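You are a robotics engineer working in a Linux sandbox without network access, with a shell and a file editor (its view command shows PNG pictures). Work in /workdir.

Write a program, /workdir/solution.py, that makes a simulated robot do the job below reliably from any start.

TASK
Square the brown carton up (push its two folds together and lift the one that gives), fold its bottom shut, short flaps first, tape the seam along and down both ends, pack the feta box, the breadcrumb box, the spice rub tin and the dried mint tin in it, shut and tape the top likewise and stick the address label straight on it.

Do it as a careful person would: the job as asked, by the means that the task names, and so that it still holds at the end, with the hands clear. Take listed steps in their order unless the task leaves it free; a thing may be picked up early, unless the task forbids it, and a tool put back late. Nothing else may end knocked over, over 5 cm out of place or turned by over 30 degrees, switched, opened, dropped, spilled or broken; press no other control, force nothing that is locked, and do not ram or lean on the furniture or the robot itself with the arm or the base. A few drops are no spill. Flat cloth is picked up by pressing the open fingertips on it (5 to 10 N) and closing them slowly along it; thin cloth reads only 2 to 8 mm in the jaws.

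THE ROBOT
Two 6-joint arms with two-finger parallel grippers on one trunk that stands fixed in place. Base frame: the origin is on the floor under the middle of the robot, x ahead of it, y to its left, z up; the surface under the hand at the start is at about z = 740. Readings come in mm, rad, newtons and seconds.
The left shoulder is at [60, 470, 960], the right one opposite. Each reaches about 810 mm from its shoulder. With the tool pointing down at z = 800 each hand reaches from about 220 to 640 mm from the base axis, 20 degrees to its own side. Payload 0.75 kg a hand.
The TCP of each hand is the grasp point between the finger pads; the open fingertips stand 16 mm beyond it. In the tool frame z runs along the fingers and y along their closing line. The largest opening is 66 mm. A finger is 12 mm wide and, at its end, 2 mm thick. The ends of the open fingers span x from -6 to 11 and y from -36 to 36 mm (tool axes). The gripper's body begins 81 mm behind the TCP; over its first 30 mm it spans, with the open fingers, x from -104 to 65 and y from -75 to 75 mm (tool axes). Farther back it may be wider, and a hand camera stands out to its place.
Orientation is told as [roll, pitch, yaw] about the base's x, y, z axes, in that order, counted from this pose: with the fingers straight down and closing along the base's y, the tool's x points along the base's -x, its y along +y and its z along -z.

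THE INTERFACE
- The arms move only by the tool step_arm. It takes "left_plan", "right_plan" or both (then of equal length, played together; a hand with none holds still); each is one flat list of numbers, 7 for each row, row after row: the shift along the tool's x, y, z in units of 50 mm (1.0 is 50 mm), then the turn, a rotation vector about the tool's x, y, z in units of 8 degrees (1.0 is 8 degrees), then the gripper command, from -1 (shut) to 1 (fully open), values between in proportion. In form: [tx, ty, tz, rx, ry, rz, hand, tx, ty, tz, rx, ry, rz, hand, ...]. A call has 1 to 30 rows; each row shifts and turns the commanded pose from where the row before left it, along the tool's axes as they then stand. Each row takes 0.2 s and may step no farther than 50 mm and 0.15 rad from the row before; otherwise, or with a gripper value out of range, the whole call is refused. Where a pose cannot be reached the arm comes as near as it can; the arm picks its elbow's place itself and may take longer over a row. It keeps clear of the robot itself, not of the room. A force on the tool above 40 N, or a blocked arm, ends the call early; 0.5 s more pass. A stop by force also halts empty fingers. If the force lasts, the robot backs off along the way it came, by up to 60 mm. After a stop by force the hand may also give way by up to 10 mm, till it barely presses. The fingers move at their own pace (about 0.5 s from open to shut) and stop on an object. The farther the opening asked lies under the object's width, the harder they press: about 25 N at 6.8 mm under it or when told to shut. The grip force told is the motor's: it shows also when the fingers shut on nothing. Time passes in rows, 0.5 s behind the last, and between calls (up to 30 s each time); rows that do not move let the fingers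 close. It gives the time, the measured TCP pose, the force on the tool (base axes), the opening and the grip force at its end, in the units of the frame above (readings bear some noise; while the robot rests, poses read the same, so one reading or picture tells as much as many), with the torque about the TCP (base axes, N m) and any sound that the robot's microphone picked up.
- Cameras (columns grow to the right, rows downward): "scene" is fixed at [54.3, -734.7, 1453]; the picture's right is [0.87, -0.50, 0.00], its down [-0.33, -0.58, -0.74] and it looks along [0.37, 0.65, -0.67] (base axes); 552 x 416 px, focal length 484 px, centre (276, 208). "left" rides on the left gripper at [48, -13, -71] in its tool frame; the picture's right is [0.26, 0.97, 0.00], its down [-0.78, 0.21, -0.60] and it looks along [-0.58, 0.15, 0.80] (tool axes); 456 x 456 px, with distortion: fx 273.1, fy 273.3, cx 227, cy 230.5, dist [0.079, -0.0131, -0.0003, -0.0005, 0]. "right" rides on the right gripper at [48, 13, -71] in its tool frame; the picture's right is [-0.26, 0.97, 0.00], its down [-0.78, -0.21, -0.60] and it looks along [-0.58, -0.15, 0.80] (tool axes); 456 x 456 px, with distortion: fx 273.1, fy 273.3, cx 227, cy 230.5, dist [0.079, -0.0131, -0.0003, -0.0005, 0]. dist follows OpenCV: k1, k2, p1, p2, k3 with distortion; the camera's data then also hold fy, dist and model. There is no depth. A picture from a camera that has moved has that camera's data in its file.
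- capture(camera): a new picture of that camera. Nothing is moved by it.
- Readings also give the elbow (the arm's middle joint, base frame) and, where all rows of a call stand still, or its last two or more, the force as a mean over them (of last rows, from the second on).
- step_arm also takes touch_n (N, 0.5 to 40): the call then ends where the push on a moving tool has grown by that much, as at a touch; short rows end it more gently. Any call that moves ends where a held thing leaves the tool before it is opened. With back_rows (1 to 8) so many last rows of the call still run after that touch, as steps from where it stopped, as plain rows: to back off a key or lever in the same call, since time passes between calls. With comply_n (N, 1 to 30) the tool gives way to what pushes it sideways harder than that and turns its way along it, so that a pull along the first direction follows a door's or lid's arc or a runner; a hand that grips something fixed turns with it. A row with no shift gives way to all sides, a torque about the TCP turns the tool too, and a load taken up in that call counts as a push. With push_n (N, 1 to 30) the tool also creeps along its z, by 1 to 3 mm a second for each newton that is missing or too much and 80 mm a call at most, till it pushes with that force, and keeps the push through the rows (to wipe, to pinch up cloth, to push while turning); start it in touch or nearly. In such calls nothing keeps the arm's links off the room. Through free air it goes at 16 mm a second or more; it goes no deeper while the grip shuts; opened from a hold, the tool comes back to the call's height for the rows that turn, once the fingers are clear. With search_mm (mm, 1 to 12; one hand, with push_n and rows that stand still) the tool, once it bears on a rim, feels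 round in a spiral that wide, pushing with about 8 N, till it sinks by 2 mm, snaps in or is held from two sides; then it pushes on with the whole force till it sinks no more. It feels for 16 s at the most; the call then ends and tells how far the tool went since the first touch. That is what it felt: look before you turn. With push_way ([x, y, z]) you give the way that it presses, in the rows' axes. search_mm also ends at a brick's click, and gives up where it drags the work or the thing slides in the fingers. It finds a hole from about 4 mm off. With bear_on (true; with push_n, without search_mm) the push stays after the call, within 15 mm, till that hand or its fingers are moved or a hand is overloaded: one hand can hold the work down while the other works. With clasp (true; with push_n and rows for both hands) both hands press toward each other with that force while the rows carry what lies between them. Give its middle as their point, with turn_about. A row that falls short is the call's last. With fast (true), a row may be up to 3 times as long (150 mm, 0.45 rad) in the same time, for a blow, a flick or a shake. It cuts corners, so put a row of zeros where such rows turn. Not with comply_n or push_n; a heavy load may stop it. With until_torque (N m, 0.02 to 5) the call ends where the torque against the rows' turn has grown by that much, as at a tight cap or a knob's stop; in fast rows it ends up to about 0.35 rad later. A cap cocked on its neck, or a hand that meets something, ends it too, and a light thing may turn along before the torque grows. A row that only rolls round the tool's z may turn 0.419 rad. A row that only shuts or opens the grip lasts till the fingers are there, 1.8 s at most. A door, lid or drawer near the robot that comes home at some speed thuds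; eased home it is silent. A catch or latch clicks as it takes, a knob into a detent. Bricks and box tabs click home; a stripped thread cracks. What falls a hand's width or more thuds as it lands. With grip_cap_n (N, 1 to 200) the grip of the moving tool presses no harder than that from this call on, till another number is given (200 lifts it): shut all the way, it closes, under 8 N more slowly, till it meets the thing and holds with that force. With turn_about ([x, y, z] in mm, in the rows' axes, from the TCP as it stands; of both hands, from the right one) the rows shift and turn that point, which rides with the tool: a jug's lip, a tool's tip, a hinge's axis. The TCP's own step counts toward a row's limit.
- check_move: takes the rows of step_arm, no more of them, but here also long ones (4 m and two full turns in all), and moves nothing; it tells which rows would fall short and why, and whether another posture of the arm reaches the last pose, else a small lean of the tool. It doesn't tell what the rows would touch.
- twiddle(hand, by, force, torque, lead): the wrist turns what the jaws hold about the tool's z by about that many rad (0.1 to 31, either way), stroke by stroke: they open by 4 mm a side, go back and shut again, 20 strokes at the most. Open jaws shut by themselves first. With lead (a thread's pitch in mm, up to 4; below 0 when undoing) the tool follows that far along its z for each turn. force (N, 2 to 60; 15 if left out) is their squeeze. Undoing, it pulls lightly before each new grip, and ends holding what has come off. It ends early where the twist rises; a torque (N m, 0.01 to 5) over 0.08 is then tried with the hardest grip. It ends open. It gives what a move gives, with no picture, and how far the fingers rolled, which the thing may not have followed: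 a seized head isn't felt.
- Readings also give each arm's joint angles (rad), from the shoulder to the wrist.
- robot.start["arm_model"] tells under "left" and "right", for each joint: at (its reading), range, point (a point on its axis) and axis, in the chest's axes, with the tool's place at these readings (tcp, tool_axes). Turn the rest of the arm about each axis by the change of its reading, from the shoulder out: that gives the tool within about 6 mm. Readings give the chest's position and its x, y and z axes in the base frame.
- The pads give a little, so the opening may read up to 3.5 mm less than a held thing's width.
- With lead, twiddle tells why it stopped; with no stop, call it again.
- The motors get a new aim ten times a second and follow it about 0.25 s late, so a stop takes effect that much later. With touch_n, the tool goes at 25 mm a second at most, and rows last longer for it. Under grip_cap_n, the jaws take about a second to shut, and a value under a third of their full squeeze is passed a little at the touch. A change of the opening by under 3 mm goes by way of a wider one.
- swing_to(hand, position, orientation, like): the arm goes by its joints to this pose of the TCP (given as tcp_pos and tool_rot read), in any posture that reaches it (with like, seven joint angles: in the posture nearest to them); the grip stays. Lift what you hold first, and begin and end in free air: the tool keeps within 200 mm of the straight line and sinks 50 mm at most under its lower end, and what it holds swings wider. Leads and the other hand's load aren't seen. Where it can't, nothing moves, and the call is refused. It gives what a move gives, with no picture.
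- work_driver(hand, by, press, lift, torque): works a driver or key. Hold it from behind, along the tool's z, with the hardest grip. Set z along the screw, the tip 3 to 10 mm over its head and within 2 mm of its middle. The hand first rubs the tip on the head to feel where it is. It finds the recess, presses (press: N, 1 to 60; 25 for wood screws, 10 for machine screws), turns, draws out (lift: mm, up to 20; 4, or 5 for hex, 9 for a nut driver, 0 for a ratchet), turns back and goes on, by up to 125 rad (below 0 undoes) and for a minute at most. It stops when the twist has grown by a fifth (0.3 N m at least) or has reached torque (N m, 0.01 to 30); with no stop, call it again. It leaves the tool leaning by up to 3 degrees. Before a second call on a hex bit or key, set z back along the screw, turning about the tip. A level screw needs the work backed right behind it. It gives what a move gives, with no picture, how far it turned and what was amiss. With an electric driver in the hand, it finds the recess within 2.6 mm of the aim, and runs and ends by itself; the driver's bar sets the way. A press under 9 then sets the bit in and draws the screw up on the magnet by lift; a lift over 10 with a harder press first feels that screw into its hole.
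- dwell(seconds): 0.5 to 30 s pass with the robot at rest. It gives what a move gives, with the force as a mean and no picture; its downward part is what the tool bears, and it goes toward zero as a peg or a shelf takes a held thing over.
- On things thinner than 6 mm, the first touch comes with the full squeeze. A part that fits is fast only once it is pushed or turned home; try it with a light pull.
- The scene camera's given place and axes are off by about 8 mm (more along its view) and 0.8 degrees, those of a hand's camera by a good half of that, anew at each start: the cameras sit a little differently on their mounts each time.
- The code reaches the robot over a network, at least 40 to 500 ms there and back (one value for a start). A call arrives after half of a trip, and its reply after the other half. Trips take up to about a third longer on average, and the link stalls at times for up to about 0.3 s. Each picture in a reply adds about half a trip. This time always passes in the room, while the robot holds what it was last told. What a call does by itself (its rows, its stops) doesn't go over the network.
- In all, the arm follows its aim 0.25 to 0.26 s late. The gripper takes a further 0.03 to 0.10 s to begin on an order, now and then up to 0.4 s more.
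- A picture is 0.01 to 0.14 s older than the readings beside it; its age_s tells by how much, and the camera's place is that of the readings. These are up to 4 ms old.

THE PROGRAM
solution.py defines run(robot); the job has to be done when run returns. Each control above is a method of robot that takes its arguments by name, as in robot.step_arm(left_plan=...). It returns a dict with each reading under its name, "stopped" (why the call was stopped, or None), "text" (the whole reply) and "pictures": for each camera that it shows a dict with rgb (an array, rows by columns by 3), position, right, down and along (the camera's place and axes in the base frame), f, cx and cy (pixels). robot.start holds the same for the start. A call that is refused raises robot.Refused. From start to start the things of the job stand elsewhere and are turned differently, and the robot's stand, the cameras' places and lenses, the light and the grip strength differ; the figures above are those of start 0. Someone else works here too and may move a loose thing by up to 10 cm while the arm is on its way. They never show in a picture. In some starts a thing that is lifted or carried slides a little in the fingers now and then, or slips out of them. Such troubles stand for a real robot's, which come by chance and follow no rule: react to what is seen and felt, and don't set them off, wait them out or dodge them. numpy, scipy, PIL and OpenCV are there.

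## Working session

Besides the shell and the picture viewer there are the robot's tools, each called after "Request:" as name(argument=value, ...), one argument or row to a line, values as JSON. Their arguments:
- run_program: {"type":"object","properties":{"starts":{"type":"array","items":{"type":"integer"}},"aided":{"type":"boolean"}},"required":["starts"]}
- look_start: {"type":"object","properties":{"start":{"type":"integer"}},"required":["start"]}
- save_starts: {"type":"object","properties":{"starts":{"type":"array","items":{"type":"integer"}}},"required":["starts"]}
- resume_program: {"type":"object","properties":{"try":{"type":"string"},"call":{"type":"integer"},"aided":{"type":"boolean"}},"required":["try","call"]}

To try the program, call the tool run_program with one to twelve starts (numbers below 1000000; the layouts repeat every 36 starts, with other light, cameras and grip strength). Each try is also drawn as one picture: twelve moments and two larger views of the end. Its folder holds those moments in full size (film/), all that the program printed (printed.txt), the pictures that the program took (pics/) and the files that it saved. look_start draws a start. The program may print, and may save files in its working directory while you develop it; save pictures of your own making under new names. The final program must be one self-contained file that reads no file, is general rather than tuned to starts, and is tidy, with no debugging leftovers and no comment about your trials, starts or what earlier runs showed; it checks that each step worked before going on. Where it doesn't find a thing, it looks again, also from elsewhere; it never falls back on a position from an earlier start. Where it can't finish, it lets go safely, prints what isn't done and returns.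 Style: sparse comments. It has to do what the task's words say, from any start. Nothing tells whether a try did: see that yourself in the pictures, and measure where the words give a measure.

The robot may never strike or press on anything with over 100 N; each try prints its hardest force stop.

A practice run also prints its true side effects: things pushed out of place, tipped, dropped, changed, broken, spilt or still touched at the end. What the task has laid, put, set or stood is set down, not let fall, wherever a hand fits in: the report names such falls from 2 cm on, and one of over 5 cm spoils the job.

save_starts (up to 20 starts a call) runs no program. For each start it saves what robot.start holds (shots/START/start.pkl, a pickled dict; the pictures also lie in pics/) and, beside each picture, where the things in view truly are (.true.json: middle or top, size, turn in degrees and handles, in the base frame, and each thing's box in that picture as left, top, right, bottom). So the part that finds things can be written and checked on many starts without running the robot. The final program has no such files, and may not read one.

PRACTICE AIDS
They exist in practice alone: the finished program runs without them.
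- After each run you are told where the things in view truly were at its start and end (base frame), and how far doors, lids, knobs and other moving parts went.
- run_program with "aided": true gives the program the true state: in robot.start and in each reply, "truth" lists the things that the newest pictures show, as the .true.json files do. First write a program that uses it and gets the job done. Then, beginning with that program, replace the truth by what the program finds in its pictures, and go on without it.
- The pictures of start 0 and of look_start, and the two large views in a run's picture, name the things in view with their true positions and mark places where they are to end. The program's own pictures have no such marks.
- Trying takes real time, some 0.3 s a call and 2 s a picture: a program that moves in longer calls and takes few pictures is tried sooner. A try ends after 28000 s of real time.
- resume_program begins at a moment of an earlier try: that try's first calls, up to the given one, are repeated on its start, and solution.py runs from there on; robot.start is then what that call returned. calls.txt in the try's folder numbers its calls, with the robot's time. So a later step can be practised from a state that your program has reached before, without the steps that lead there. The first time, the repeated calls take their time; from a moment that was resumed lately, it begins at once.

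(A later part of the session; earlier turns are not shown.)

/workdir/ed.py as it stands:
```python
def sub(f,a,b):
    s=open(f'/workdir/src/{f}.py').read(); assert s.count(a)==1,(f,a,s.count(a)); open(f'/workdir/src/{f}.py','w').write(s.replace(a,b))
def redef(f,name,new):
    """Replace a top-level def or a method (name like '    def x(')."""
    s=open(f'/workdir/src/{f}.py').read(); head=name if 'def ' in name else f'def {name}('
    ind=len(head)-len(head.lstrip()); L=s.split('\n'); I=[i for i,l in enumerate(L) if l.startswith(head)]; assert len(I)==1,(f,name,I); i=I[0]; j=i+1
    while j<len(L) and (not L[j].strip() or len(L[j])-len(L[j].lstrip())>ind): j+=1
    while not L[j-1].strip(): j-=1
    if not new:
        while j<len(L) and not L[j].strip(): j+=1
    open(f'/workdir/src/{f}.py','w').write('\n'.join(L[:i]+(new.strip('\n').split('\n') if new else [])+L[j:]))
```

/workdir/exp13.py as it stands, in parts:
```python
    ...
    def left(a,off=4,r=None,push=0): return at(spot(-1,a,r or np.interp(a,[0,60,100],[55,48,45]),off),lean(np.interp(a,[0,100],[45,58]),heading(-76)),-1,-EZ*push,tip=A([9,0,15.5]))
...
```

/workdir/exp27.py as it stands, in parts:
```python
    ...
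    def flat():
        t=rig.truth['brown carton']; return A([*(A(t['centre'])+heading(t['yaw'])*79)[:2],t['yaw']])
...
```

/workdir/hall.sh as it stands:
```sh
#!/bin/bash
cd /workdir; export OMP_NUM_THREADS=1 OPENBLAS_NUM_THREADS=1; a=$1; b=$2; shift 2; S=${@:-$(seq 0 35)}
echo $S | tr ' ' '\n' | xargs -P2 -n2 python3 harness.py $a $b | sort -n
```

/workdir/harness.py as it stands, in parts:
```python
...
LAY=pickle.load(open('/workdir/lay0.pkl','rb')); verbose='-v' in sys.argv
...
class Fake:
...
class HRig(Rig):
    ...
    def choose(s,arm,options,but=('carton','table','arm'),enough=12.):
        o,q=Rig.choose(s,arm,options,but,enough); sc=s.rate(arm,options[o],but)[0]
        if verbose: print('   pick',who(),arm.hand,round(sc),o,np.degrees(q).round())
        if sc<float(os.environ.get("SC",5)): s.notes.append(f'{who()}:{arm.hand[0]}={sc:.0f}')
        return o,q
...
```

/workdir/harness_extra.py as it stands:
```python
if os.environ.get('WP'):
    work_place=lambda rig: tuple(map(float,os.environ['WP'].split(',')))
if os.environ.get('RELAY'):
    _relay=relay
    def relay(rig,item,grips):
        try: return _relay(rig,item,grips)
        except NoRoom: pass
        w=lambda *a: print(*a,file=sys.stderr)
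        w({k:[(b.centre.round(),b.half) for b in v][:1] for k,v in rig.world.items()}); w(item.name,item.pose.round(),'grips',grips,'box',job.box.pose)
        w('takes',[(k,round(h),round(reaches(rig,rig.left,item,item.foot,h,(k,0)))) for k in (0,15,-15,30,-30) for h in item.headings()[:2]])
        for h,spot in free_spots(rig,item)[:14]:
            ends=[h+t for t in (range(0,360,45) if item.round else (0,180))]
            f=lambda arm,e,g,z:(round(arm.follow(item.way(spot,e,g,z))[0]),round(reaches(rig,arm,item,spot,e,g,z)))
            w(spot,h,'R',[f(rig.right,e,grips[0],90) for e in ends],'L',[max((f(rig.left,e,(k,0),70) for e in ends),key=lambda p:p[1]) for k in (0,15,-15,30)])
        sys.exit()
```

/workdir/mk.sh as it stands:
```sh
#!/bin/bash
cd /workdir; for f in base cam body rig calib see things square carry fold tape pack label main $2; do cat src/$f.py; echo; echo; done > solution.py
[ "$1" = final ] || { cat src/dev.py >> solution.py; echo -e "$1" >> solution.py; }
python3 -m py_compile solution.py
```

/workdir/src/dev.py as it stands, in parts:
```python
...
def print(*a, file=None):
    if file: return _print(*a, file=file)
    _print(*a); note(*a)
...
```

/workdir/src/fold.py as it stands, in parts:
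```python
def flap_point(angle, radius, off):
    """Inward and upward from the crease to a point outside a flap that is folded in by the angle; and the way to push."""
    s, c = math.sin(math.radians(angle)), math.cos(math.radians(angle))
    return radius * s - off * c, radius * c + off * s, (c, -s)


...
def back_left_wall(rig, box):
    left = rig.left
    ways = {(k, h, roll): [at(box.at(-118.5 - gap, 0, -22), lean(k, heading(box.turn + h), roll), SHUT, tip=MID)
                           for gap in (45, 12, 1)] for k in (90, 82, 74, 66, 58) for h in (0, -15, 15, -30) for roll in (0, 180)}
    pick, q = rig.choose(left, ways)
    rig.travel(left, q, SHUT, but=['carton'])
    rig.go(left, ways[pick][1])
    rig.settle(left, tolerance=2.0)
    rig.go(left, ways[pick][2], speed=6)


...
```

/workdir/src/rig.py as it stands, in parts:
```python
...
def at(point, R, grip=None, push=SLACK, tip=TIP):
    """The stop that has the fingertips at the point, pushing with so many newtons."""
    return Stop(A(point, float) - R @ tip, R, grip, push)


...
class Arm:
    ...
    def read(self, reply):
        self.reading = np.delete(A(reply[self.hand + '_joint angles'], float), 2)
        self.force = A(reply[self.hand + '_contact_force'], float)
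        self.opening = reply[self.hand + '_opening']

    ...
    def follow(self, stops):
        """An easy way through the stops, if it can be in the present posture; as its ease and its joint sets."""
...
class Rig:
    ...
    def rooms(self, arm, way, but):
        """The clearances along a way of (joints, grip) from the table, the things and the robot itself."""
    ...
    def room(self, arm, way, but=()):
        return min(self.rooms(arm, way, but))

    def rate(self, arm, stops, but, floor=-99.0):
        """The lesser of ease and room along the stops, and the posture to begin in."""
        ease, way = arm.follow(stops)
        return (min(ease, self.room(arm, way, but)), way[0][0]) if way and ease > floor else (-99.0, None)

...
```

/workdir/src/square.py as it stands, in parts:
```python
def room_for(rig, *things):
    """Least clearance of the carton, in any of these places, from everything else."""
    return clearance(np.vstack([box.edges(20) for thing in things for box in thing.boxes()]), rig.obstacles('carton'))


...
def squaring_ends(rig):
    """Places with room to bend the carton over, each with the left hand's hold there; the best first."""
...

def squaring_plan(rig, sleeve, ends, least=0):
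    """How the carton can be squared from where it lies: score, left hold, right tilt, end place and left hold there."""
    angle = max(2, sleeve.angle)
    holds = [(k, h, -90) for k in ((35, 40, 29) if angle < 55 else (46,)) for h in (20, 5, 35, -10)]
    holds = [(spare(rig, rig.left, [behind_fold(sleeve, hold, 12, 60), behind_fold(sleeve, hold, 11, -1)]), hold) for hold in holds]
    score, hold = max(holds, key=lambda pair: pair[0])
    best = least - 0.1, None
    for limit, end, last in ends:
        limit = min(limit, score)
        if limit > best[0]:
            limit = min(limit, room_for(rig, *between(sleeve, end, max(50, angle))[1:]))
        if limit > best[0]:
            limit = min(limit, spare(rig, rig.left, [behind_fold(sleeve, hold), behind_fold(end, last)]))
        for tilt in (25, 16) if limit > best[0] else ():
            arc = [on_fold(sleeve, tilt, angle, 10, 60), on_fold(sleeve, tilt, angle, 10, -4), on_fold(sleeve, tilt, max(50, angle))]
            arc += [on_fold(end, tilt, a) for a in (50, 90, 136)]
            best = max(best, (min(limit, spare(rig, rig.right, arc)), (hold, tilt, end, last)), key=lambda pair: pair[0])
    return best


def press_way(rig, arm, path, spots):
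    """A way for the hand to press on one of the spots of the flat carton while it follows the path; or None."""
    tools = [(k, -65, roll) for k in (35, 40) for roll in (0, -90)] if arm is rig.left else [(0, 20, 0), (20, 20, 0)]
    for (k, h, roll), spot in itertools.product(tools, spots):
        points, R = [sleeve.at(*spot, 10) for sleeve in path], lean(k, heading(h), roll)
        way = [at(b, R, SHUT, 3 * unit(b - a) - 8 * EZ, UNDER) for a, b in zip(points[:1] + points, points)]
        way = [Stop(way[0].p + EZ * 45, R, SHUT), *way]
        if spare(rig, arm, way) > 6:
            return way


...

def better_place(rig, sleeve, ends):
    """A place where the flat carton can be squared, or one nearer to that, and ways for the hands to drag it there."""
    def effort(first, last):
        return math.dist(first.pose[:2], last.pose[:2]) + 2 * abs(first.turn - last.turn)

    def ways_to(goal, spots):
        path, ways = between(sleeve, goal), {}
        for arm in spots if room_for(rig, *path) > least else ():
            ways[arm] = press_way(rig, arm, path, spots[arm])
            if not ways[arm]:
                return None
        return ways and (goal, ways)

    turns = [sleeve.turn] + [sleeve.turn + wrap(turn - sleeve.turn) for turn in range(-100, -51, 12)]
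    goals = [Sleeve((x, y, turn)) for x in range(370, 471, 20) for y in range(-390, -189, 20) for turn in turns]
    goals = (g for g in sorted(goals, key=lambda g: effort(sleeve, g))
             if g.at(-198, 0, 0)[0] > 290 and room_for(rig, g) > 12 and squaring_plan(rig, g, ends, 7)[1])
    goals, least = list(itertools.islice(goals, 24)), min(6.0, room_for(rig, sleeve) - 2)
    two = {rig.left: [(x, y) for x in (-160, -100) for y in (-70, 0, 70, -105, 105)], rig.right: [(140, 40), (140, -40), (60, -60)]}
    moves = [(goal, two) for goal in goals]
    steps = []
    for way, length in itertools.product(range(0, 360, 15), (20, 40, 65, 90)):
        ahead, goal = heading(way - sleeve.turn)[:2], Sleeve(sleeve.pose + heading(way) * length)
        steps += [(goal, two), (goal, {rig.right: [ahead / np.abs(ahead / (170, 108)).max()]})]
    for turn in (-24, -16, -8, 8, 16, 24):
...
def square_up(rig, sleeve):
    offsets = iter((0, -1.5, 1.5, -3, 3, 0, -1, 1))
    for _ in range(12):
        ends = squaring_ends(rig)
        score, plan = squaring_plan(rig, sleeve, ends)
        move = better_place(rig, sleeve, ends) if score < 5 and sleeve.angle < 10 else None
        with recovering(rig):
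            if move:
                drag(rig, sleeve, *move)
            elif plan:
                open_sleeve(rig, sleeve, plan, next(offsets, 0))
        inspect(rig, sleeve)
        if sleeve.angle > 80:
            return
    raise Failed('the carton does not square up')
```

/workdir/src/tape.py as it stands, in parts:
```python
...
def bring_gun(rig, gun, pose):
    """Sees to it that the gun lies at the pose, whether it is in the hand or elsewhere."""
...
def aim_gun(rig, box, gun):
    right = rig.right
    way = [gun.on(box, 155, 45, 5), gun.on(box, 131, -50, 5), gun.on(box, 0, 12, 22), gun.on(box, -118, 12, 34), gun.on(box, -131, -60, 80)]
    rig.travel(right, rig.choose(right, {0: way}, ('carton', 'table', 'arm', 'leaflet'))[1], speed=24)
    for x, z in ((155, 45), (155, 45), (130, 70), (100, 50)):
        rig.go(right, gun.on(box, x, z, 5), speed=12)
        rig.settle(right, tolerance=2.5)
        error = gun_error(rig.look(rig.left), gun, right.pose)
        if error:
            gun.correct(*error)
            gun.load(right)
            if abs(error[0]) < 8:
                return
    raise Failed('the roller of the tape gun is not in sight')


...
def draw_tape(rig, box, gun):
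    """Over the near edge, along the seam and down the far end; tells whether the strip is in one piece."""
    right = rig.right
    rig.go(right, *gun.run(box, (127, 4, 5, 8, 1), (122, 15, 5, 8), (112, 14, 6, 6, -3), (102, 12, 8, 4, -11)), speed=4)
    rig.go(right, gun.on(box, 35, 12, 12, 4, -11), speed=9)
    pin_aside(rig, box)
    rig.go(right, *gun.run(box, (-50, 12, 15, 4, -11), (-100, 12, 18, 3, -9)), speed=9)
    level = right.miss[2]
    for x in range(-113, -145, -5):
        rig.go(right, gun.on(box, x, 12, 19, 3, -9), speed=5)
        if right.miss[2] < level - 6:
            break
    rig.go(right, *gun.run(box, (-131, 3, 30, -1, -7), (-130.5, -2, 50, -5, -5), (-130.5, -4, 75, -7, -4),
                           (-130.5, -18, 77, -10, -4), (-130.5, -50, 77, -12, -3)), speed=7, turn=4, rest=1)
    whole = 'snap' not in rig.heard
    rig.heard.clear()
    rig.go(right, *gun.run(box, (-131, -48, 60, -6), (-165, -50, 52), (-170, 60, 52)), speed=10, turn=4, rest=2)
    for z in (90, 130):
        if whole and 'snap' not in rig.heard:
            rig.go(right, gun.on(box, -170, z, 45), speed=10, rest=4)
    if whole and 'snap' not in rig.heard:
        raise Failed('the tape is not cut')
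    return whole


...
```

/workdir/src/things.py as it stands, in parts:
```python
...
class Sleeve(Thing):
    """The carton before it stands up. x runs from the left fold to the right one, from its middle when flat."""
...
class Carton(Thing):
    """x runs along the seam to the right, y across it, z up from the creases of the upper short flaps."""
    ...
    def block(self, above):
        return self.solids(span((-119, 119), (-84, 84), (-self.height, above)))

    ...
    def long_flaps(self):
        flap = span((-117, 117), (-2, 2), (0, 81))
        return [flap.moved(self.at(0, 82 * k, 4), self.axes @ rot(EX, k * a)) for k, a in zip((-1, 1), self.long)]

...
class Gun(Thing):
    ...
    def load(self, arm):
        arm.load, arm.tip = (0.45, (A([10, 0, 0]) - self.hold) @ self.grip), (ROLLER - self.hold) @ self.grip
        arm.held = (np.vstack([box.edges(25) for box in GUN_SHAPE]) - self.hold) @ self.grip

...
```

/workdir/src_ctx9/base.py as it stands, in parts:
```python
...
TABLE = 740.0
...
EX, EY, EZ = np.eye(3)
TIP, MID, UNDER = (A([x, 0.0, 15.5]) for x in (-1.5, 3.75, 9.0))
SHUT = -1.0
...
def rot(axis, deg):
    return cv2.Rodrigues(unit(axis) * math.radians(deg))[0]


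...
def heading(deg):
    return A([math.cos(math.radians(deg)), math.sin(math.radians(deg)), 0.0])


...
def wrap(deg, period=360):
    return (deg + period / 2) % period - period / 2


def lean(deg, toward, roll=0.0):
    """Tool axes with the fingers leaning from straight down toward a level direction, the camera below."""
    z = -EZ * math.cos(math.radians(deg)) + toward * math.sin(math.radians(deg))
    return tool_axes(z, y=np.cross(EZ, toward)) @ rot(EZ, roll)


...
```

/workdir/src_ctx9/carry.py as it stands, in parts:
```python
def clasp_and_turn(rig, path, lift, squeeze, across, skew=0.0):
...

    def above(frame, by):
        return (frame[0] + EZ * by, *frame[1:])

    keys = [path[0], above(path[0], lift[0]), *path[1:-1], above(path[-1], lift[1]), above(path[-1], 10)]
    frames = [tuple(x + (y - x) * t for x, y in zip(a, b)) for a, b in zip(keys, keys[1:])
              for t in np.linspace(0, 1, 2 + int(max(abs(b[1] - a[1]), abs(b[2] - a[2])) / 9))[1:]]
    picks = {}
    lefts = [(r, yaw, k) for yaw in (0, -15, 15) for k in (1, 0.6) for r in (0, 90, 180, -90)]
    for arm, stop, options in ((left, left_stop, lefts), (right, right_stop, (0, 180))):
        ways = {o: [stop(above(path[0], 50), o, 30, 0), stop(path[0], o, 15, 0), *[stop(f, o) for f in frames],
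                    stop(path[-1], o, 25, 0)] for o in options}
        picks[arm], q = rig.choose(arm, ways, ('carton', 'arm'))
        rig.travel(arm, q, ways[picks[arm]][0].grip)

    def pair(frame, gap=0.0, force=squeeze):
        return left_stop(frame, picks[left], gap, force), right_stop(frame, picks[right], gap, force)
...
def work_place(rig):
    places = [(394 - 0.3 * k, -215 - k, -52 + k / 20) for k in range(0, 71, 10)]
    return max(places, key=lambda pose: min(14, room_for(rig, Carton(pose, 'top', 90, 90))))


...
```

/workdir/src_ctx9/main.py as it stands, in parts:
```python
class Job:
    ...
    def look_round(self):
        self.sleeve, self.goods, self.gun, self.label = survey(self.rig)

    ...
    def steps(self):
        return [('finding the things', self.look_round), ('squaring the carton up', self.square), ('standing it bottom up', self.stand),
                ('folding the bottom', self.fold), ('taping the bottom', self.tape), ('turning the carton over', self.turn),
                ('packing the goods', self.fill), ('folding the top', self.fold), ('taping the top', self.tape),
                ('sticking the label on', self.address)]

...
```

```bash
cd /workdir; python3 - <<'E'
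from ed import *
sub('tape','gun.on(box, -118, 12, 34), gun.on(box, -131, -60, 80)]','gun.on(box, -118, 12, 34), gun.on(box, -131, -52, 66)]')
sub('tape','''(-130.5, -2, 50, -5, -5), (-130.5, -4, 75, -7, -4),
                           (-130.5, -18, 77, -10, -4), (-130.5, -50, 77, -12, -3))''','''(-130.5, -2, 50, -5, -5), (-130.5, -4, 72, -7, -4),
                           (-130.5, -18, 70, -10, -4), (-130.5, -50, 65, -12, -3))''')
sub('square','[sleeve.at(*spot, 10) for sleeve in path]','[flat.at(*spot, 10) for flat in path]')
E
./mk.sh 'LAST=10'; ./hall.sh 0 10 3 16 25 29; python3 harness.py 1 2 2 -v | tail -20
```

```text
3 ok t=1045 p=78 cpu=10 drag2[  4 -19  25] (35,35)/25>[405 -95](44,5) clasp_and_turn:l=4 set_down:r=2 clasp_and_turn:l:deck=2 pin_aside:l:lim=-1
16 ok t=1046 p=77 cpu=20 drag2[-46 -46   0] drag2[ 1  4 20] (29,35)/25>[ 315 -175](44,5) clasp_and_turn:l=4 set_down:r=2 clasp_and_turn:l:deck=2 pin_aside:l:lim=-1
25 ok t=1027 p=76 cpu=7 (35,35)/25>[405 -95](44,5) clasp_and_turn:l=4 set_down:r=2 clasp_and_turn:l:deck=2 pin_aside:l:lim=-1
29 FAILED the top flaps do not fold t=908 p=61 cpu=10 drag1[-87 -23   0] drag1[-17  10   0] (35,35)/25>[ 315 -175](44,5) clasp_and_turn:l=4 clasp_and_turn:r=4 set_down:r=4 set_down:r=4 clasp_and_turn:l:deck=2 Trouble: the right arm finds no room to work
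   pick square_up left 38 (34, -63.30049794057673, 0) [65. 31. 61. -1. 54.  2.]
   pick square_up right 44 (12, 23.405021797233122, 0) [ 27. -20. 107.  -1.  82.   3.]
   pick square_up left 38 (34, -63.30049794057673, 0) [65. 31. 61. -1. 54.  2.]
   pick square_up right 44 (12, 23.405021797233122, 0) [ 27. -20. 107.  -1.  82.   3.]
   pick square_up left 38 (34, -63.30049794057673, 0) [65. 31. 61. -1. 54.  2.]
   pick square_up right 44 (12, 23.405021797233122, 0) [ 27. -20. 107.  -1.  82.   3.]
   pick square_up left 38 (34, -63.30049794057673, 0) [65. 31. 61. -1. 54.  2.]
   pick square_up right 44 (12, 23.405021797233122, 0) [ 27. -20. 107.  -1.  82.   3.]
   pick square_up left 38 (34, -63.30049794057673, 0) [65. 31. 61. -1. 54.  2.]
   pick square_up right 44 (12, 23.405021797233122, 0) [ 27. -20. 107.  -1.  82.   3.]
   pick square_up left 38 (34, -63.30049794057673, 0) [65. 31. 61. -1. 54.  2.]
   pick square_up right 44 (12, 23.405021797233122, 0) [ 27. -20. 107.  -1.  82.   3.]
   pick square_up left 38 (34, -63.30049794057673, 0) [65. 31. 61. -1. 54.  2.]
   pick square_up right 44 (12, 23.405021797233122, 0) [ 27. -20. 107.  -1.  82.   3.]
   pick square_up left 38 (34, -63.30049794057673, 0) [65. 31. 61. -1. 54.  2.]
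   pick square_up right 44 (12, 23.405021797233122, 0) [ 27. -20. 107.  -1.  82.   3.]
   pick square_up left 38 (34, -63.30049794057673, 0) [65. 31. 61. -1. 54.  2.]
   pick square_up right 44 (12, 23.405021797233122, 0) [ 27. -20. 107.  -1.  82.   3.]
   pick square_up left 38 (34, -63.30049794057673, 0) [65. 31. 61. -1. 54.  2.]
2 FAILED the carton does not square up t=100 p=30 cpu=31
```

```bash
cd /workdir; python3 harness.py 7 8 29 -v | grep -v "inspect\|pack_all\|fold_flaps left\|fold_flaps right" | tail -12; cat dbg_lay.py; python3 - <<'E'
import pickle,numpy as np
L=pickle.load(open('/workdir/lay0.pkl','rb'))
for s in (2,29): print(s,{k:np.round(v).tolist() for k,v in L[s].items()})
E
```

```text
Trouble: the right arm finds no room to work
   pick fold_short_flaps left 15 (58, 0, 0) [ 75.  36.  83. -78.  22.  91.]
   pick fold_short_flaps right 31 (44, 156, 30) [ -3.  33.  81.  41.  85. -90.]
   pick crease_short_flap right 44 45 [  9.  23.  92.  21.  78. -83.]
   pick back_left_wall left 8 (66, -30, 0) [ 67.  45.  93. -27. -26.  19.]
Trouble: the right arm finds no room to work
   pick fold_short_flaps left 15 (58, 0, 0) [ 75.  36.  83. -78.  22.  91.]
   pick fold_short_flaps right 31 (44, 156, 30) [ -3.  33.  81.  41.  85. -90.]
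   pick crease_short_flap right 44 45 [  9.  23.  92.  21.  78. -83.]
   pick back_left_wall left 8 (66, -30, 0) [ 67.  45.  93. -27. -26.  19.]
Trouble: the right arm finds no room to work
29 FAILED the top flaps do not fold t=908 p=61 cpu=9
import sys; L0=[int(a) for a in sys.argv[1:]]; sys.argv=['h','0','0']
exec(open('/workdir/harness.py').read())
ims=[]
for s in L0:
    im=np.full((700,370,3),255,np.uint8); f=lambda P:np.column_stack([(P[:,0]-200)/1.5,(300-P[:,1])/1.5]).astype(np.int32)
    for y in range(-700,301,100): cv2.line(im,(0,int((300-y)/1.5)),(370,int((300-y)/1.5)),(220,220,220)); cv2.putText(im,str(y),(0,int((300-y)/1.5)),0,.35,(0,0,0))
    for x in range(300,701,100): cv2.line(im,(int((x-200)/1.5),0),(int((x-200)/1.5),700),(220,220,220))
    L=dict(LAY[s]); robot=Fake(); rig=HRig(robot); rig.notes=[]; rig.bad={}; rig.pics=0; job=Job(rig); job.look_round(); sl=job.sleeve
    ends=squaring_ends(rig); print(s,[(round(sc),*e.at(-198,0,0)[:2].round().astype(int).tolist()) for sc,e,h in ends], 'room',round(room_for(rig,sl)), squaring_plan(rig,sl,ends)[0])
    for n,bs in list(rig.world.items())+[('end',ends[0][1].boxes())]:
        for b in bs:
            P=b.edges(); P=P[P[:,2]<900]; h=cv2.convexHull(P[:,:2].astype(np.float32))[:,0]; cv2.polylines(im,[f(h)],True,(0,0,255) if n=='end' else (0,0,0),1,cv2.LINE_AA)
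    cv2.putText(im,str(s),(170,15),0,.5,(0,0,0)); ims.append(im)
cv2.imwrite('/workdir/v/lay.png',np.hstack(ims))
2 {'carton': [448.0, -302.0, -92.0], 'feta box': [296.0, 18.0, 80.0], 'breadcrumb box': [390.0, 2.0, 80.0], 'spice rub tin': [314.0, 126.0, -10.0], 'dried mint tin': [409.0, 110.0, -10.0], 'address label': [581.0, -40.0, 0.0], 'tape gun': [479.0, -679.0, -1.0], 'foot': 724.0}
29 {'carton': [477.0, -335.0, -78.0], 'feta box': [360.0, 63.0, -3.0], 'breadcrumb box': [354.0, -33.0, -3.0], 'spice rub tin': [470.0, 57.0, -93.0], 'dried mint tin': [464.0, -39.0, -93.0], 'address label': [591.0, -29.0, -22.0], 'tape gun': [472.0, -611.0, -6.0], 'foot': 691.0, 'leaflet': [689.0, -380.0, -2.0], 'real': 1}
```

```bash
cd /workdir; python3 dbg_lay.py 2 29 16
```

```text
2 [(7, 315, -175), (6, 305, -198), (4, 350, -172), (-3, 395, -148), (-6, 340, -150), (-9, 375, -135), (-11, 405, -122), (-12, 405, -95)] room 7 -0.1
29 [(8, 315, -175), (6, 305, -198), (4, 340, -150), (0, 350, -172), (-11, 405, -122), (-11, 395, -148), (-11, 405, -95), (-14, 375, -135)] room 6 -0.1
16 [(0, 395, -148), (0, 350, -172), (0, 315, -175), (0, 305, -198), (-7, 405, -122), (-8, 340, -150), (-8, 375, -135), (-12, 405, -95)] room 2 -0.1
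```

View /workdir/v/lay.png

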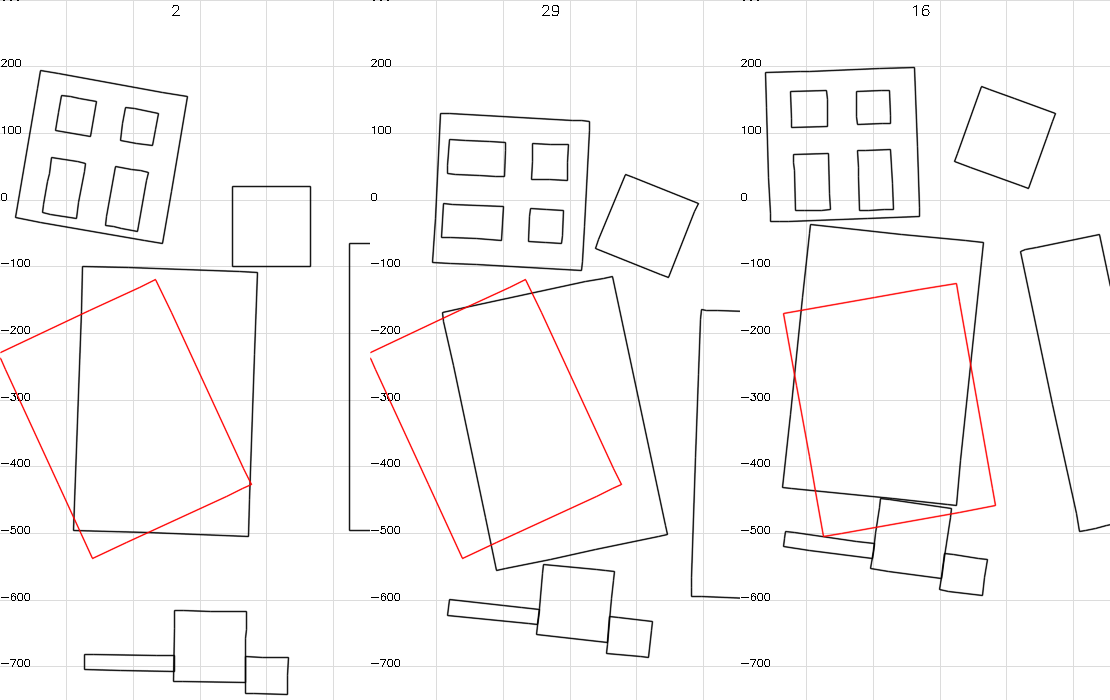

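```bash
cd /workdir; cat > d1.py <<'E'
import sys; sys.argv=['h','0','0']
exec(open('/workdir/harness.py').read())
L=dict(LAY[2]); robot=Fake(); rig=HRig(robot); rig.notes=[]; rig.bad={}; rig.pics=0; job=Job(rig); job.look_round(); sl=job.sleeve; bring_gun(rig,job.gun,ASIDE)
ends=squaring_ends(rig); print([(round(sc,1),*e.at(-198,0,0)[:2].round().astype(int).tolist()) for sc,e,h in ends], 'room',round(room_for(rig,sl)), squaring_plan(rig,sl,ends)[0])
turns = [sl.turn] + [sl.turn + wrap(turn - sl.turn) for turn in range(-100, -51, 12)]
G=[Sleeve((x, y, turn)) for x in range(370, 471, 20) for y in range(-390, -189, 20) for turn in turns]
for g in G:
    if g.at(-198, 0, 0)[0] > 290 and room_for(rig, g) > 12:
        sc=squaring_plan(rig,g,ends,3)
        if sc[1]: print(g.pose,round(sc[0],1),end='; ')
print(better_place(rig,sl,ends))
E
python3 d1.py
```

```text
[(6.7, 315, -175), (6.1, 305, -198), (4.0, 350, -172), (-3.0, 395, -148), (-5.7, 340, -150), (-9.0, 375, -135), (-10.8, 405, -122), (-12.2, 405, -95)] room 7 -0.1
[ 370. -370.  -88.] 4.3; [ 370. -370.  -76.] 6.6; [ 370. -350.  -92.] 4.9; [ 370. -350.  -88.] 6.5; [ 370. -350.  -76.] 6.7; [ 370. -330.  -92.] 5.9; [ 370. -330.  -76.] 6.7; [ 370. -310.  -76.] 4.2; [ 390. -370.  -76.] 5.1; [ 390. -370.  -64.] 5.5; [ 390. -350.  -88.] 3.7; [ 390. -350.  -76.] 6.5; [ 390. -350.  -64.] 6.7; [ 390. -330.  -88.] 4.8; [ 390. -330.  -76.] 6.4; [ 390. -330.  -64.] 6.7; [ 390. -310.  -64.] 6.7; [ 410. -370.  -64.] 3.4; [ 410. -350.  -76.] 4.7; [ 410. -350.  -64.] 6.7; [ 410. -330.  -76.] 4.0; [ 410. -330.  -64.] 6.7; [ 430. -350.  -64.] 6.4; [ 430. -350.  -52.] 4.5; [ 430. -330.  -76.] 3.5; [ 430. -330.  -64.] 6.6; [ 430. -330.  -52.] 6.7; [ 430. -310.  -64.] 6.7; [ 430. -310.  -52.] 6.7; [ 450. -350.  -64.] 4.3; [ 450. -330.  -76.]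 2.9; [ 450. -330.  -64.] 6.7; [ 450. -330.  -52.] 6.7; [ 450. -310.  -76.] 4.4; [ 450. -310.  -64.] 6.7; [ 470. -330.  -64.] 4.1; [ 470. -330.  -52.] 5.6; [ 470. -310.  -64.] 5.0; None
```

```bash
cd /workdir; cat > d2.py <<'E'
import sys; sys.argv=['h','0','0']
exec(open('/workdir/harness.py').read())
for s in (29,25):
  L=dict(LAY[s]); robot=Fake(); rig=HRig(robot); rig.notes=[]; rig.bad={}; rig.pics=0; job=Job(rig)
  for k in range(7): job.steps()[k][1]()
  box=job.box; print(s,box.pose); rig.world['carton'], rig.world['flaps'] = box.block(85), box.long_flaps()
  def press(roll, angle, off=6.0, force=0.0, side=-1, ks=(24,13)):
        inward, up, (a, b) = flap_point(angle, np.interp(angle, [100, 155], [40, 31]), off)
        R = lean(np.interp(angle, [100, 155], ks), -side * box.e, roll)
        return at(box.at(side * (115 - inward), 0, up), R, SHUT, (EZ * b - side * box.e * a) * force, MID)
  out=[]
  for k,h,roll in itertools.product((90, 82, 74, 66, 58),(0,-15,15,-30,-45,30),(0,180,90,-90)):
    way=[at(box.at(-118.5 - gap, 0, -22), lean(k, heading(box.turn + h), roll), SHUT, tip=MID) for gap in (45, 12, 1)]
    e,w=rig.left.follow(way)
    if not w: continue
    rm=rig.room(rig.left,w,('carton','table','arm')); tb=rig.room(rig.left,w,('carton','arm'))
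    if min(e,rm)<0: continue
    g=rig.left.goal; rig.left.goal=w[-1][0]; rig.left.grip=SHUT
    r=max((rig.rate(rig.right,[press(ro,55,25),press(ro,100),press(ro,155)],('carton','table'))[0],ro) for ro in (45,-45,135,-135)); rig.left.goal=g
    out.append(f'{k},{h},{roll}: e{e:.0f} r{rm:.0f} t{tb:.0f} R{r[0]:.0f}/{r[1]}')
  print(' | '.join(out))
E
python3 d2.py
```

```text
29 [ 379.  -265.   -49.5]
90,-30,0: e10 r2 t2 R7/-45 | 90,-45,0: e6 r12 t12 R6/-45 | 82,-30,0: e14 r2 t2 R7/-45 | 82,-30,-90: e13 r9 t9 R6/45 | 82,-45,0: e11 r10 t10 R6/-45 | 82,-45,-90: e10 r9 t9 R5/45 | 74,-30,0: e17 r2 t2 R6/45 | 74,-30,180: e15 r0 t-0 R6/45 | 74,-30,-90: e17 r23 t23 R6/45 | 74,-45,0: e14 r5 t5 R5/45 | 74,-45,-90: e13 r15 t15 R5/45 | 66,0,0: e18 r2 t2 R-4/45 | 66,-15,0: e14 r5 t5 R-2/45 | 66,-15,90: e14 r13 t13 R4/45 | 66,-15,-90: e14 r15 t15 R4/45 | 66,-30,0: e16 r8 t8 R-7/45 | 66,-30,180: e17 r5 t5 R0/45 | 66,-30,90: e16 r13 t13 R0/45 | 66,-30,-90: e16 r27 t27 R-0/45 | 66,-45,0: e16 r3 t3 R-7/45 | 66,-45,180: e16 r4 t4 R1/-135 | 66,-45,90: e16 r13 t13 R-3/45 | 66,-45,-90: e16 r1 t1 R-4/45 | 58,0,0: e18 r2 t2 R-19/45 | 58,-15,0: e2 r15 t15 R-9/45 | 58,-15,90: e3 r12 t12 R1/45 | 58,-15,-90: e2 r19 t19 R1/45 | 58,-30,0: e7 r19 t19 R-9/-45 | 58,-30,180: e8 r13 t13 R-1/45 | 58,-30,90: e7 r28 t28 R-2/45 | 58,-30,-90: e8 r18 t18 R-8/45 | 58,-45,0: e17 r3 t3 R-8/-45 | 58,-45,180: e17 r4 t4 R-4/135 | 58,-45,90: e18 r12 t12 R-10/135 | 58,-45,-90: e17 r2 t2 R-9/-135
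25 [ 394. -215.  -52.]
90,-30,0: e14 r27 t20 R7/-45 | 90,-30,180: e12 r8 t-35 R7/-45 | 90,-30,-90: e13 r34 t4 R7/-45 | 90,-45,0: e10 r21 t20 R6/-45 | 90,-45,180: e9 r9 t-35 R6/-45 | 90,-45,90: e10 r18 t3 R6/135 | 90,-45,-90: e9 r30 t4 R6/135 | 82,-30,0: e18 r27 t27 R7/-45 | 82,-30,180: e17 r1 t-19 R6/45 | 82,-30,-90: e17 r38 t17 R6/45 | 82,-45,0: e14 r10 t10 R6/-45 | 82,-45,180: e13 r1 t-19 R5/45 | 82,-45,90: e14 r18 t17 R5/45 | 82,-45,-90: e14 r29 t17 R5/45 | 74,-15,0: e23 r3 t3 R6/45 | 74,-15,-90: e23 r12 t12 R7/45 | 74,-30,0: e22 r27 t27 R6/45 | 74,-30,180: e21 r1 t-0 R6/45 | 74,-30,-90: e21 r38 t31 R6/45 | 74,-45,0: e18 r5 t5 R5/45 | 74,-45,180: e17 r1 t-0 R5/45 | 74,-45,90: e18 r18 t18 R5/45 | 74,-45,-90: e17 r15 t15 R5/45 | 66,0,0: e24 r6 t6 R-4/45 | 66,0,90: e24 r12 t12 R1/45 | 66,0,-90: e24 r15 t15 R3/45 | 66,-15,0: e20 r14 t14 R-2/45 | 66,-15,90: e21 r13 t13 R4/45 | 66,-15,-90: e21 r32 t32 R4/45 | 66,15,0: e21 r5 t5 R-12/45 | 66,-30,0: e24 r29 t29 R-7/45 | 66,-30,180: e24 r17 t17 R0/45 | 66,-30,90: e25 r13 t13 R0/45 | 66,-30,-90: e24 r27 t27 R-0/45 | 66,-45,0: e21 r3 t3 R-7/45 | 66,-45,180: e20 r4 t4 R1/-135 | 66,-45,90: e21 r15 t15 R-3/45 | 66,-45,-90: e20 r1 t1 R-4/45 | 58,0,0: e14 r18 t18 R-19/45 | 58,0,90: e14 r11 t11 R-1/-45 | 58,0,-90: e14 r17 t17 R-1/45 | 58,-15,0: e7 r23 t23 R-9/45 | 58,-15,90: e7 r28 t28 R1/45 | 58,-15,-90: e7 r45 t45 R1/45 | 58,15,0: e23 r7 t7 R-12/-135 | 58,-30,0: e15 r27 t27 R-9/-45 | 58,-30,180: e16 r28 t28 R-1/45 | 58,-30,90: e15 r28 t28 R-2/45 | 58,-30,-90: e16 r18 t18 R-8/45 | 58,-45,0: e23 r3 t3 R-8/-45 | 58,-45,180: e22 r4 t4 R-4/135 | 58,-45,90: e23 r12 t12 R-10/135 | 58,-45,-90: e22 r2 t2 R-9/-135
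```

```bash
cd /workdir; python3 - <<'E'
from ed import *
sub('fold','''for k in (90, 82, 74, 66, 58) for h in (0, -15, 15, -30) for roll in (0, 180)}
    pick, q = rig.choose(left, ways)''','''for roll in (0, -90) for k in (90, 82, 74) for h in (0, -15, -30, -45)}
    pick, q = rig.choose(left, ways, ('carton', 'arm'))''')
sub('square','''        score, plan = squaring_plan(rig, sleeve, ends)
        move = better_place(rig, sleeve, ends) if score < 5 and sleeve.angle < 10 else None''','''        good = min(7.0, ends[0][0] - 0.5)
        score, plan = squaring_plan(rig, sleeve, ends, good - 7)
        move = better_place(rig, sleeve, ends, good) if score < good - 2 and sleeve.angle < 10 else None''')
sub('square','def squaring_plan(rig, sleeve, ends, least=0):','def squaring_plan(rig, sleeve, ends, least):')
sub('square','def better_place(rig, sleeve, ends):','def better_place(rig, sleeve, ends, good):')
sub('square','squaring_plan(rig, g, ends, 7)[1]','squaring_plan(rig, g, ends, good)[1]')
E
./mk.sh 'LAST=10'; cat > d3.py <<'E'
import sys; sys.argv=['h','0','0']
exec(open('/workdir/harness.py').read())
for s in (25,29):
  L=dict(LAY[s]); robot=Fake(); rig=HRig(robot); rig.notes=[]; rig.bad={}; rig.pics=0; job=Job(rig)
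  for k in range(5): job.steps()[k][1]()
  box=job.box; print(s,box.pose)
  goal = Carton(work_place(rig), 'top')
  start, end = box.at(0, 0, -70), goal.at(0, 0, -23)
  middle = (start + end) / 2 * [1, 1, 0] + EZ * (TABLE + 210)
  path=[(start, box.turn, 0, 20, 26), (middle, -70, 90, 0, 0), (end, goal.turn, 180, 20, -26)]; lift=(70,90)
  def left_stop(frame, option, gap=0.0, force=15):
        middle, turn, roll, dip, _ = frame
        e = heading(turn)
        R = rot(EZ, option[1]) @ rot(np.cross(EZ, e), dip * option[2]) @ rot(e, roll*option[3] + option[0]) @ lean(90, e)
        return at(middle - e * (118.5 + gap + 5 * abs(R[:, 0] @ e)), R, SHUT, e * force, MID)
  def above(frame, by): return (frame[0] + EZ * by, *frame[1:])
  keys = [path[0], above(path[0], lift[0]), *path[1:-1], above(path[-1], lift[1]), above(path[-1], 10)]
  frames = [tuple(x + (y - x) * t for x, y in zip(a, b)) for a, b in zip(keys, keys[1:]) for t in np.linspace(0, 1, 2 + int(max(abs(b[1] - a[1]), abs(b[2] - a[2])) / 9))[1:]]
  out=[]
  for o in itertools.product(range(-180,180,30),(0,-15,-25),(0.6,1,1.4),(1,.5)):
    way=[left_stop(above(path[0], 50), o, 30, 0), left_stop(path[0], o, 15, 0), *[left_stop(f, o) for f in frames], left_stop(path[-1], o, 25, 0)]
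    e,w=rig.left.follow(way)
    if w:
      rs=list(rig.rooms(rig.left,w,('carton','arm'))); out.append((min(e,min(rs)),o,round(e),round(min(rs)),f'{np.argmin(rs)}/{len(rs)}'))
  for k in (1,.5): print([x[1:] for x in sorted(out,reverse=True) if x[1][3]==k][:10])
E
python3 d3.py
```

```text
25 [ 394. -215.  -52.]
[((-120, -25, 0.6, 1), 22, 22, '33/34'), ((150, -25, 1, 1), 19, 20, '1/34'), ((-120, -25, 1, 1), 19, 37, '33/34'), ((90, -25, 1, 1), 18, 34, '2/34'), ((60, -25, 1, 1), 18, 25, '33/34'), ((90, -25, 0.6, 1), 16, 18, '2/34'), ((60, -25, 0.6, 1), 16, 19, '33/34'), ((150, -25, 0.6, 1), 16, 18, '1/34'), ((-150, -15, 1, 1), 15, 17, '33/34'), ((-120, -15, 1, 1), 15, 24, '33/34')]
[((-90, -25, 0.6, 0.5), 22, 30, '33/34'), ((-60, -25, 0.6, 0.5), 22, 27, '33/34'), ((-30, -25, 0.6, 0.5), 22, 22, '33/34'), ((-180, -25, 1, 0.5), 19, 37, '33/34'), ((150, -25, 1, 0.5), 19, 20, '1/34'), ((-150, -25, 1, 0.5), 19, 35, '2/34'), ((-120, -25, 1, 0.5), 19, 49, '2/34'), ((-90, -25, 1, 0.5), 19, 30, '33/34'), ((-60, -25, 1, 0.5), 18, 30, '33/34'), ((-30, -25, 1, 0.5), 18, 37, '33/34')]Traceback (most recent call last):
  File "/workdir/d3.py", line 5, in <module>
    for k in range(5): job.steps()[k][1]()
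                       ~~~~~~~~~~~~~~~~~^^
  File "/workdir/src/main.py", line 6, in look_round
    self.sleeve, self.goods, self.gun, self.label = survey(self.rig)
                                                    ~~~~~~^^^^^^^^^^
  File "/workdir/src/things.py", line 291, in survey
    views = calibrate(rig)
  File "<string>", line 48, in calibrate
  File "/workdir/src/rig.py", line 225, in swing_to
    self.call('swing_to', hand=arm.hand, position=p.tolist(), like=np.insert(told, 2, 0).tolist(),
    ~~~~~~~~~^^^^^^^^^^^^^^^^^^^^^^^^^^^^^^^^^^^^^^^^^^^^^^^^^^^^^^^^^^^^^^^^^^^^^^^^^^^^^^^^^^^^^
              orientation=Rot.from_matrix(R @ DOWN).as_euler('xyz').tolist())
              ^^^^^^^^^^^^^^^^^^^^^^^^^^^^^^^^^^^^^^^^^^^^^^^^^^^^^^^^^^^^^^^
  File "/workdir/src/rig.py", line 189, in call
    reply = getattr(self.robot, name)(**args)
  File "<string>", line 21, in swing_to
  File "<string>", line 13, in reply
TypeError: cannot convert dictionary update sequence element #0 to a sequence
```

```bash
cd /workdir; python3 - <<'E'
from ed import *
sub('carry','lefts = [(r, yaw, k) for yaw in (0, -15, 15) for k in (1, 0.6) for r in (0, 90, 180, -90)]','lefts = [(r, yaw, k) for yaw in (0, -15, -25, 15, -35) for k in (1, 0.6) for r in (0, 90, 180, -90, -120, -150, 150, 60)]')
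E
./mk.sh 'LAST=10'; ./hall.sh 0 10 2 3 16 25 29 14; cat src/see.py | sed -n 1,60p
```

```text
2 ok t=1030 p=75 cpu=12 drag2[-78 -48   4] (35,20)/25>[ 315 -175](44,20) set_down:r=2 lay_label:l=1 pin_aside:l:lim=-1
3 ok t=1046 p=78 cpu=10 drag2[  4 -19  25] (35,35)/25>[405 -95](44,5) set_down:r=2 pin_aside:l:lim=-1
14 ok t=1022 p=75 cpu=9 drag2[ -6 -43   0] (29,20)/25>[405 -95](44,5) set_down:r=-1 lay_label:l=2 pin_aside:l:lim=-1
16 ok t=1046 p=77 cpu=18 drag2[-46 -46   0] drag2[ 1  4 20] (29,35)/25>[ 315 -175](44,5) set_down:r=2 pin_aside:l:lim=-1
25 ok t=1028 p=76 cpu=7 (35,35)/25>[405 -95](44,5) set_down:r=2 pin_aside:l:lim=-1
29 ok t=1020 p=74 cpu=11 drag1[-87 -23   0] drag1[-17  10   0] (35,35)/25>[ 315 -175](44,5) clasp_and_turn:r=4 set_down:r=4 set_down:r=4 pin_aside:l:lim=-4
def point_camera(rig, arm, target, distance, options, slant=0.24):
    """Gets the target into the picture, clear of the fingers, from the first good (lean, heading, roll)."""
    sight = camera_frame(arm.hand)[0] + unit([-slant, -0.25 * slant * SIDE[arm.hand], 0.96]) * distance
    poses = {(k, h, roll): lean(k, heading(h), roll) for k, h, roll in options}
    ways = {option: [Stop(target - R @ sight, R, 1.0)] * 2 for option, R in poses.items()}
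    rig.travel(arm, rig.choose(arm, ways, (), enough=12)[1], 1.0, speed=42, rest=1)


def placed_at(points, poses):
    """The points, turned and shifted by each of the poses (x, y, degrees)."""
    poses = np.asarray(poses, float)
    poses = poses.reshape(poses.shape[:-1] + (1,) * (points.ndim - 1) + (3,))
    c, s = np.cos(np.radians(poses[..., 2])), np.sin(np.radians(poses[..., 2]))
    x, y, z = np.moveaxis(points, -1, 0)
    return np.stack(np.broadcast_arrays(poses[..., 0] + c * x - s * y, poses[..., 1] + s * x + c * y, z), -1)


def pose_grid(pose, reach, step):
    lines = [c + np.arange(-(r // s), r // s + 1) * s for c, r, s in zip(pose, reach, step)]
    return np.stack(np.meshgrid(*lines), -1).reshape(-1, 3)


def climb(score, pose, step, rounds):
    """The best pose nearby and its score, by ever smaller steps."""
    step = A(step, float)
    for _ in range(rounds):
        for _ in range(12):
            poses = np.vstack([pose, pose_grid(pose, step, step + (step == 0))])
            scores = score(poses)
            pose = poses[scores.argmax()]
            if scores.argmax() == 0:
                break
        step /= 2
    return pose, scores.max()


@functools.lru_cache(16)
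def edge_maps(view, spread):
    """How much more than its surroundings each pixel looks like an edge, for eight directions."""
    light = np.log(cv2.GaussianBlur(view.rgb.astype(np.float32), (0, 0), 0.9) + 12)
    gx, gy = cv2.Sobel(light, -1, 1, 0) / 8, cv2.Sobel(light, -1, 0, 1) / 8
    steps = [np.linalg.norm(gy * math.cos(a) - gx * math.sin(a), axis=2) for a in np.arange(8) * math.pi / 8]
    free = cv2.erode(finger_mask(view), np.ones((9 + spread,) * 2), borderValue=0) > 0
    maps = []
    for across, along in zip(steps, steps[4:] + steps[:4]):
        edge = np.maximum(across - 0.7 * along, 0)
        edge = cv2.dilate(edge / (edge + 0.035), np.ones((spread, spread)))
        maps.append((edge - cv2.blur(edge, (25 + 2 * spread,) * 2)) * free)
    return A(maps)


def edge_score(views, lines, poses, spread=1, gap=9.0):
    """How well the lines (pairs of points) lie on edges in the pictures, for each pose."""
    pieces = [np.linspace(a, b, 2 + int(np.linalg.norm(b - a) / gap)) for a, b in lines]
    first = np.concatenate([np.arange(len(p)) < len(p) - 1 for p in pieces]).nonzero()[0]
    P, total, seen = placed_at(np.vstack(pieces), poses), 0.0, 0.0
    for view in views:
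        uv = view.project(P)
        (du, dv), (u, v) = np.moveaxis(uv[:, first + 1] - uv[:, first], -1, 0), np.moveaxis(uv[:, first + 1] + uv[:, first], -1, 0) / 2
        way = np.round(np.arctan2(dv, du) * 8 / math.pi) % 8
```

```bash
cd /workdir; (./hall.sh 0 10 > hall.txt 2>&1 &)
```

```text
(no output)
```

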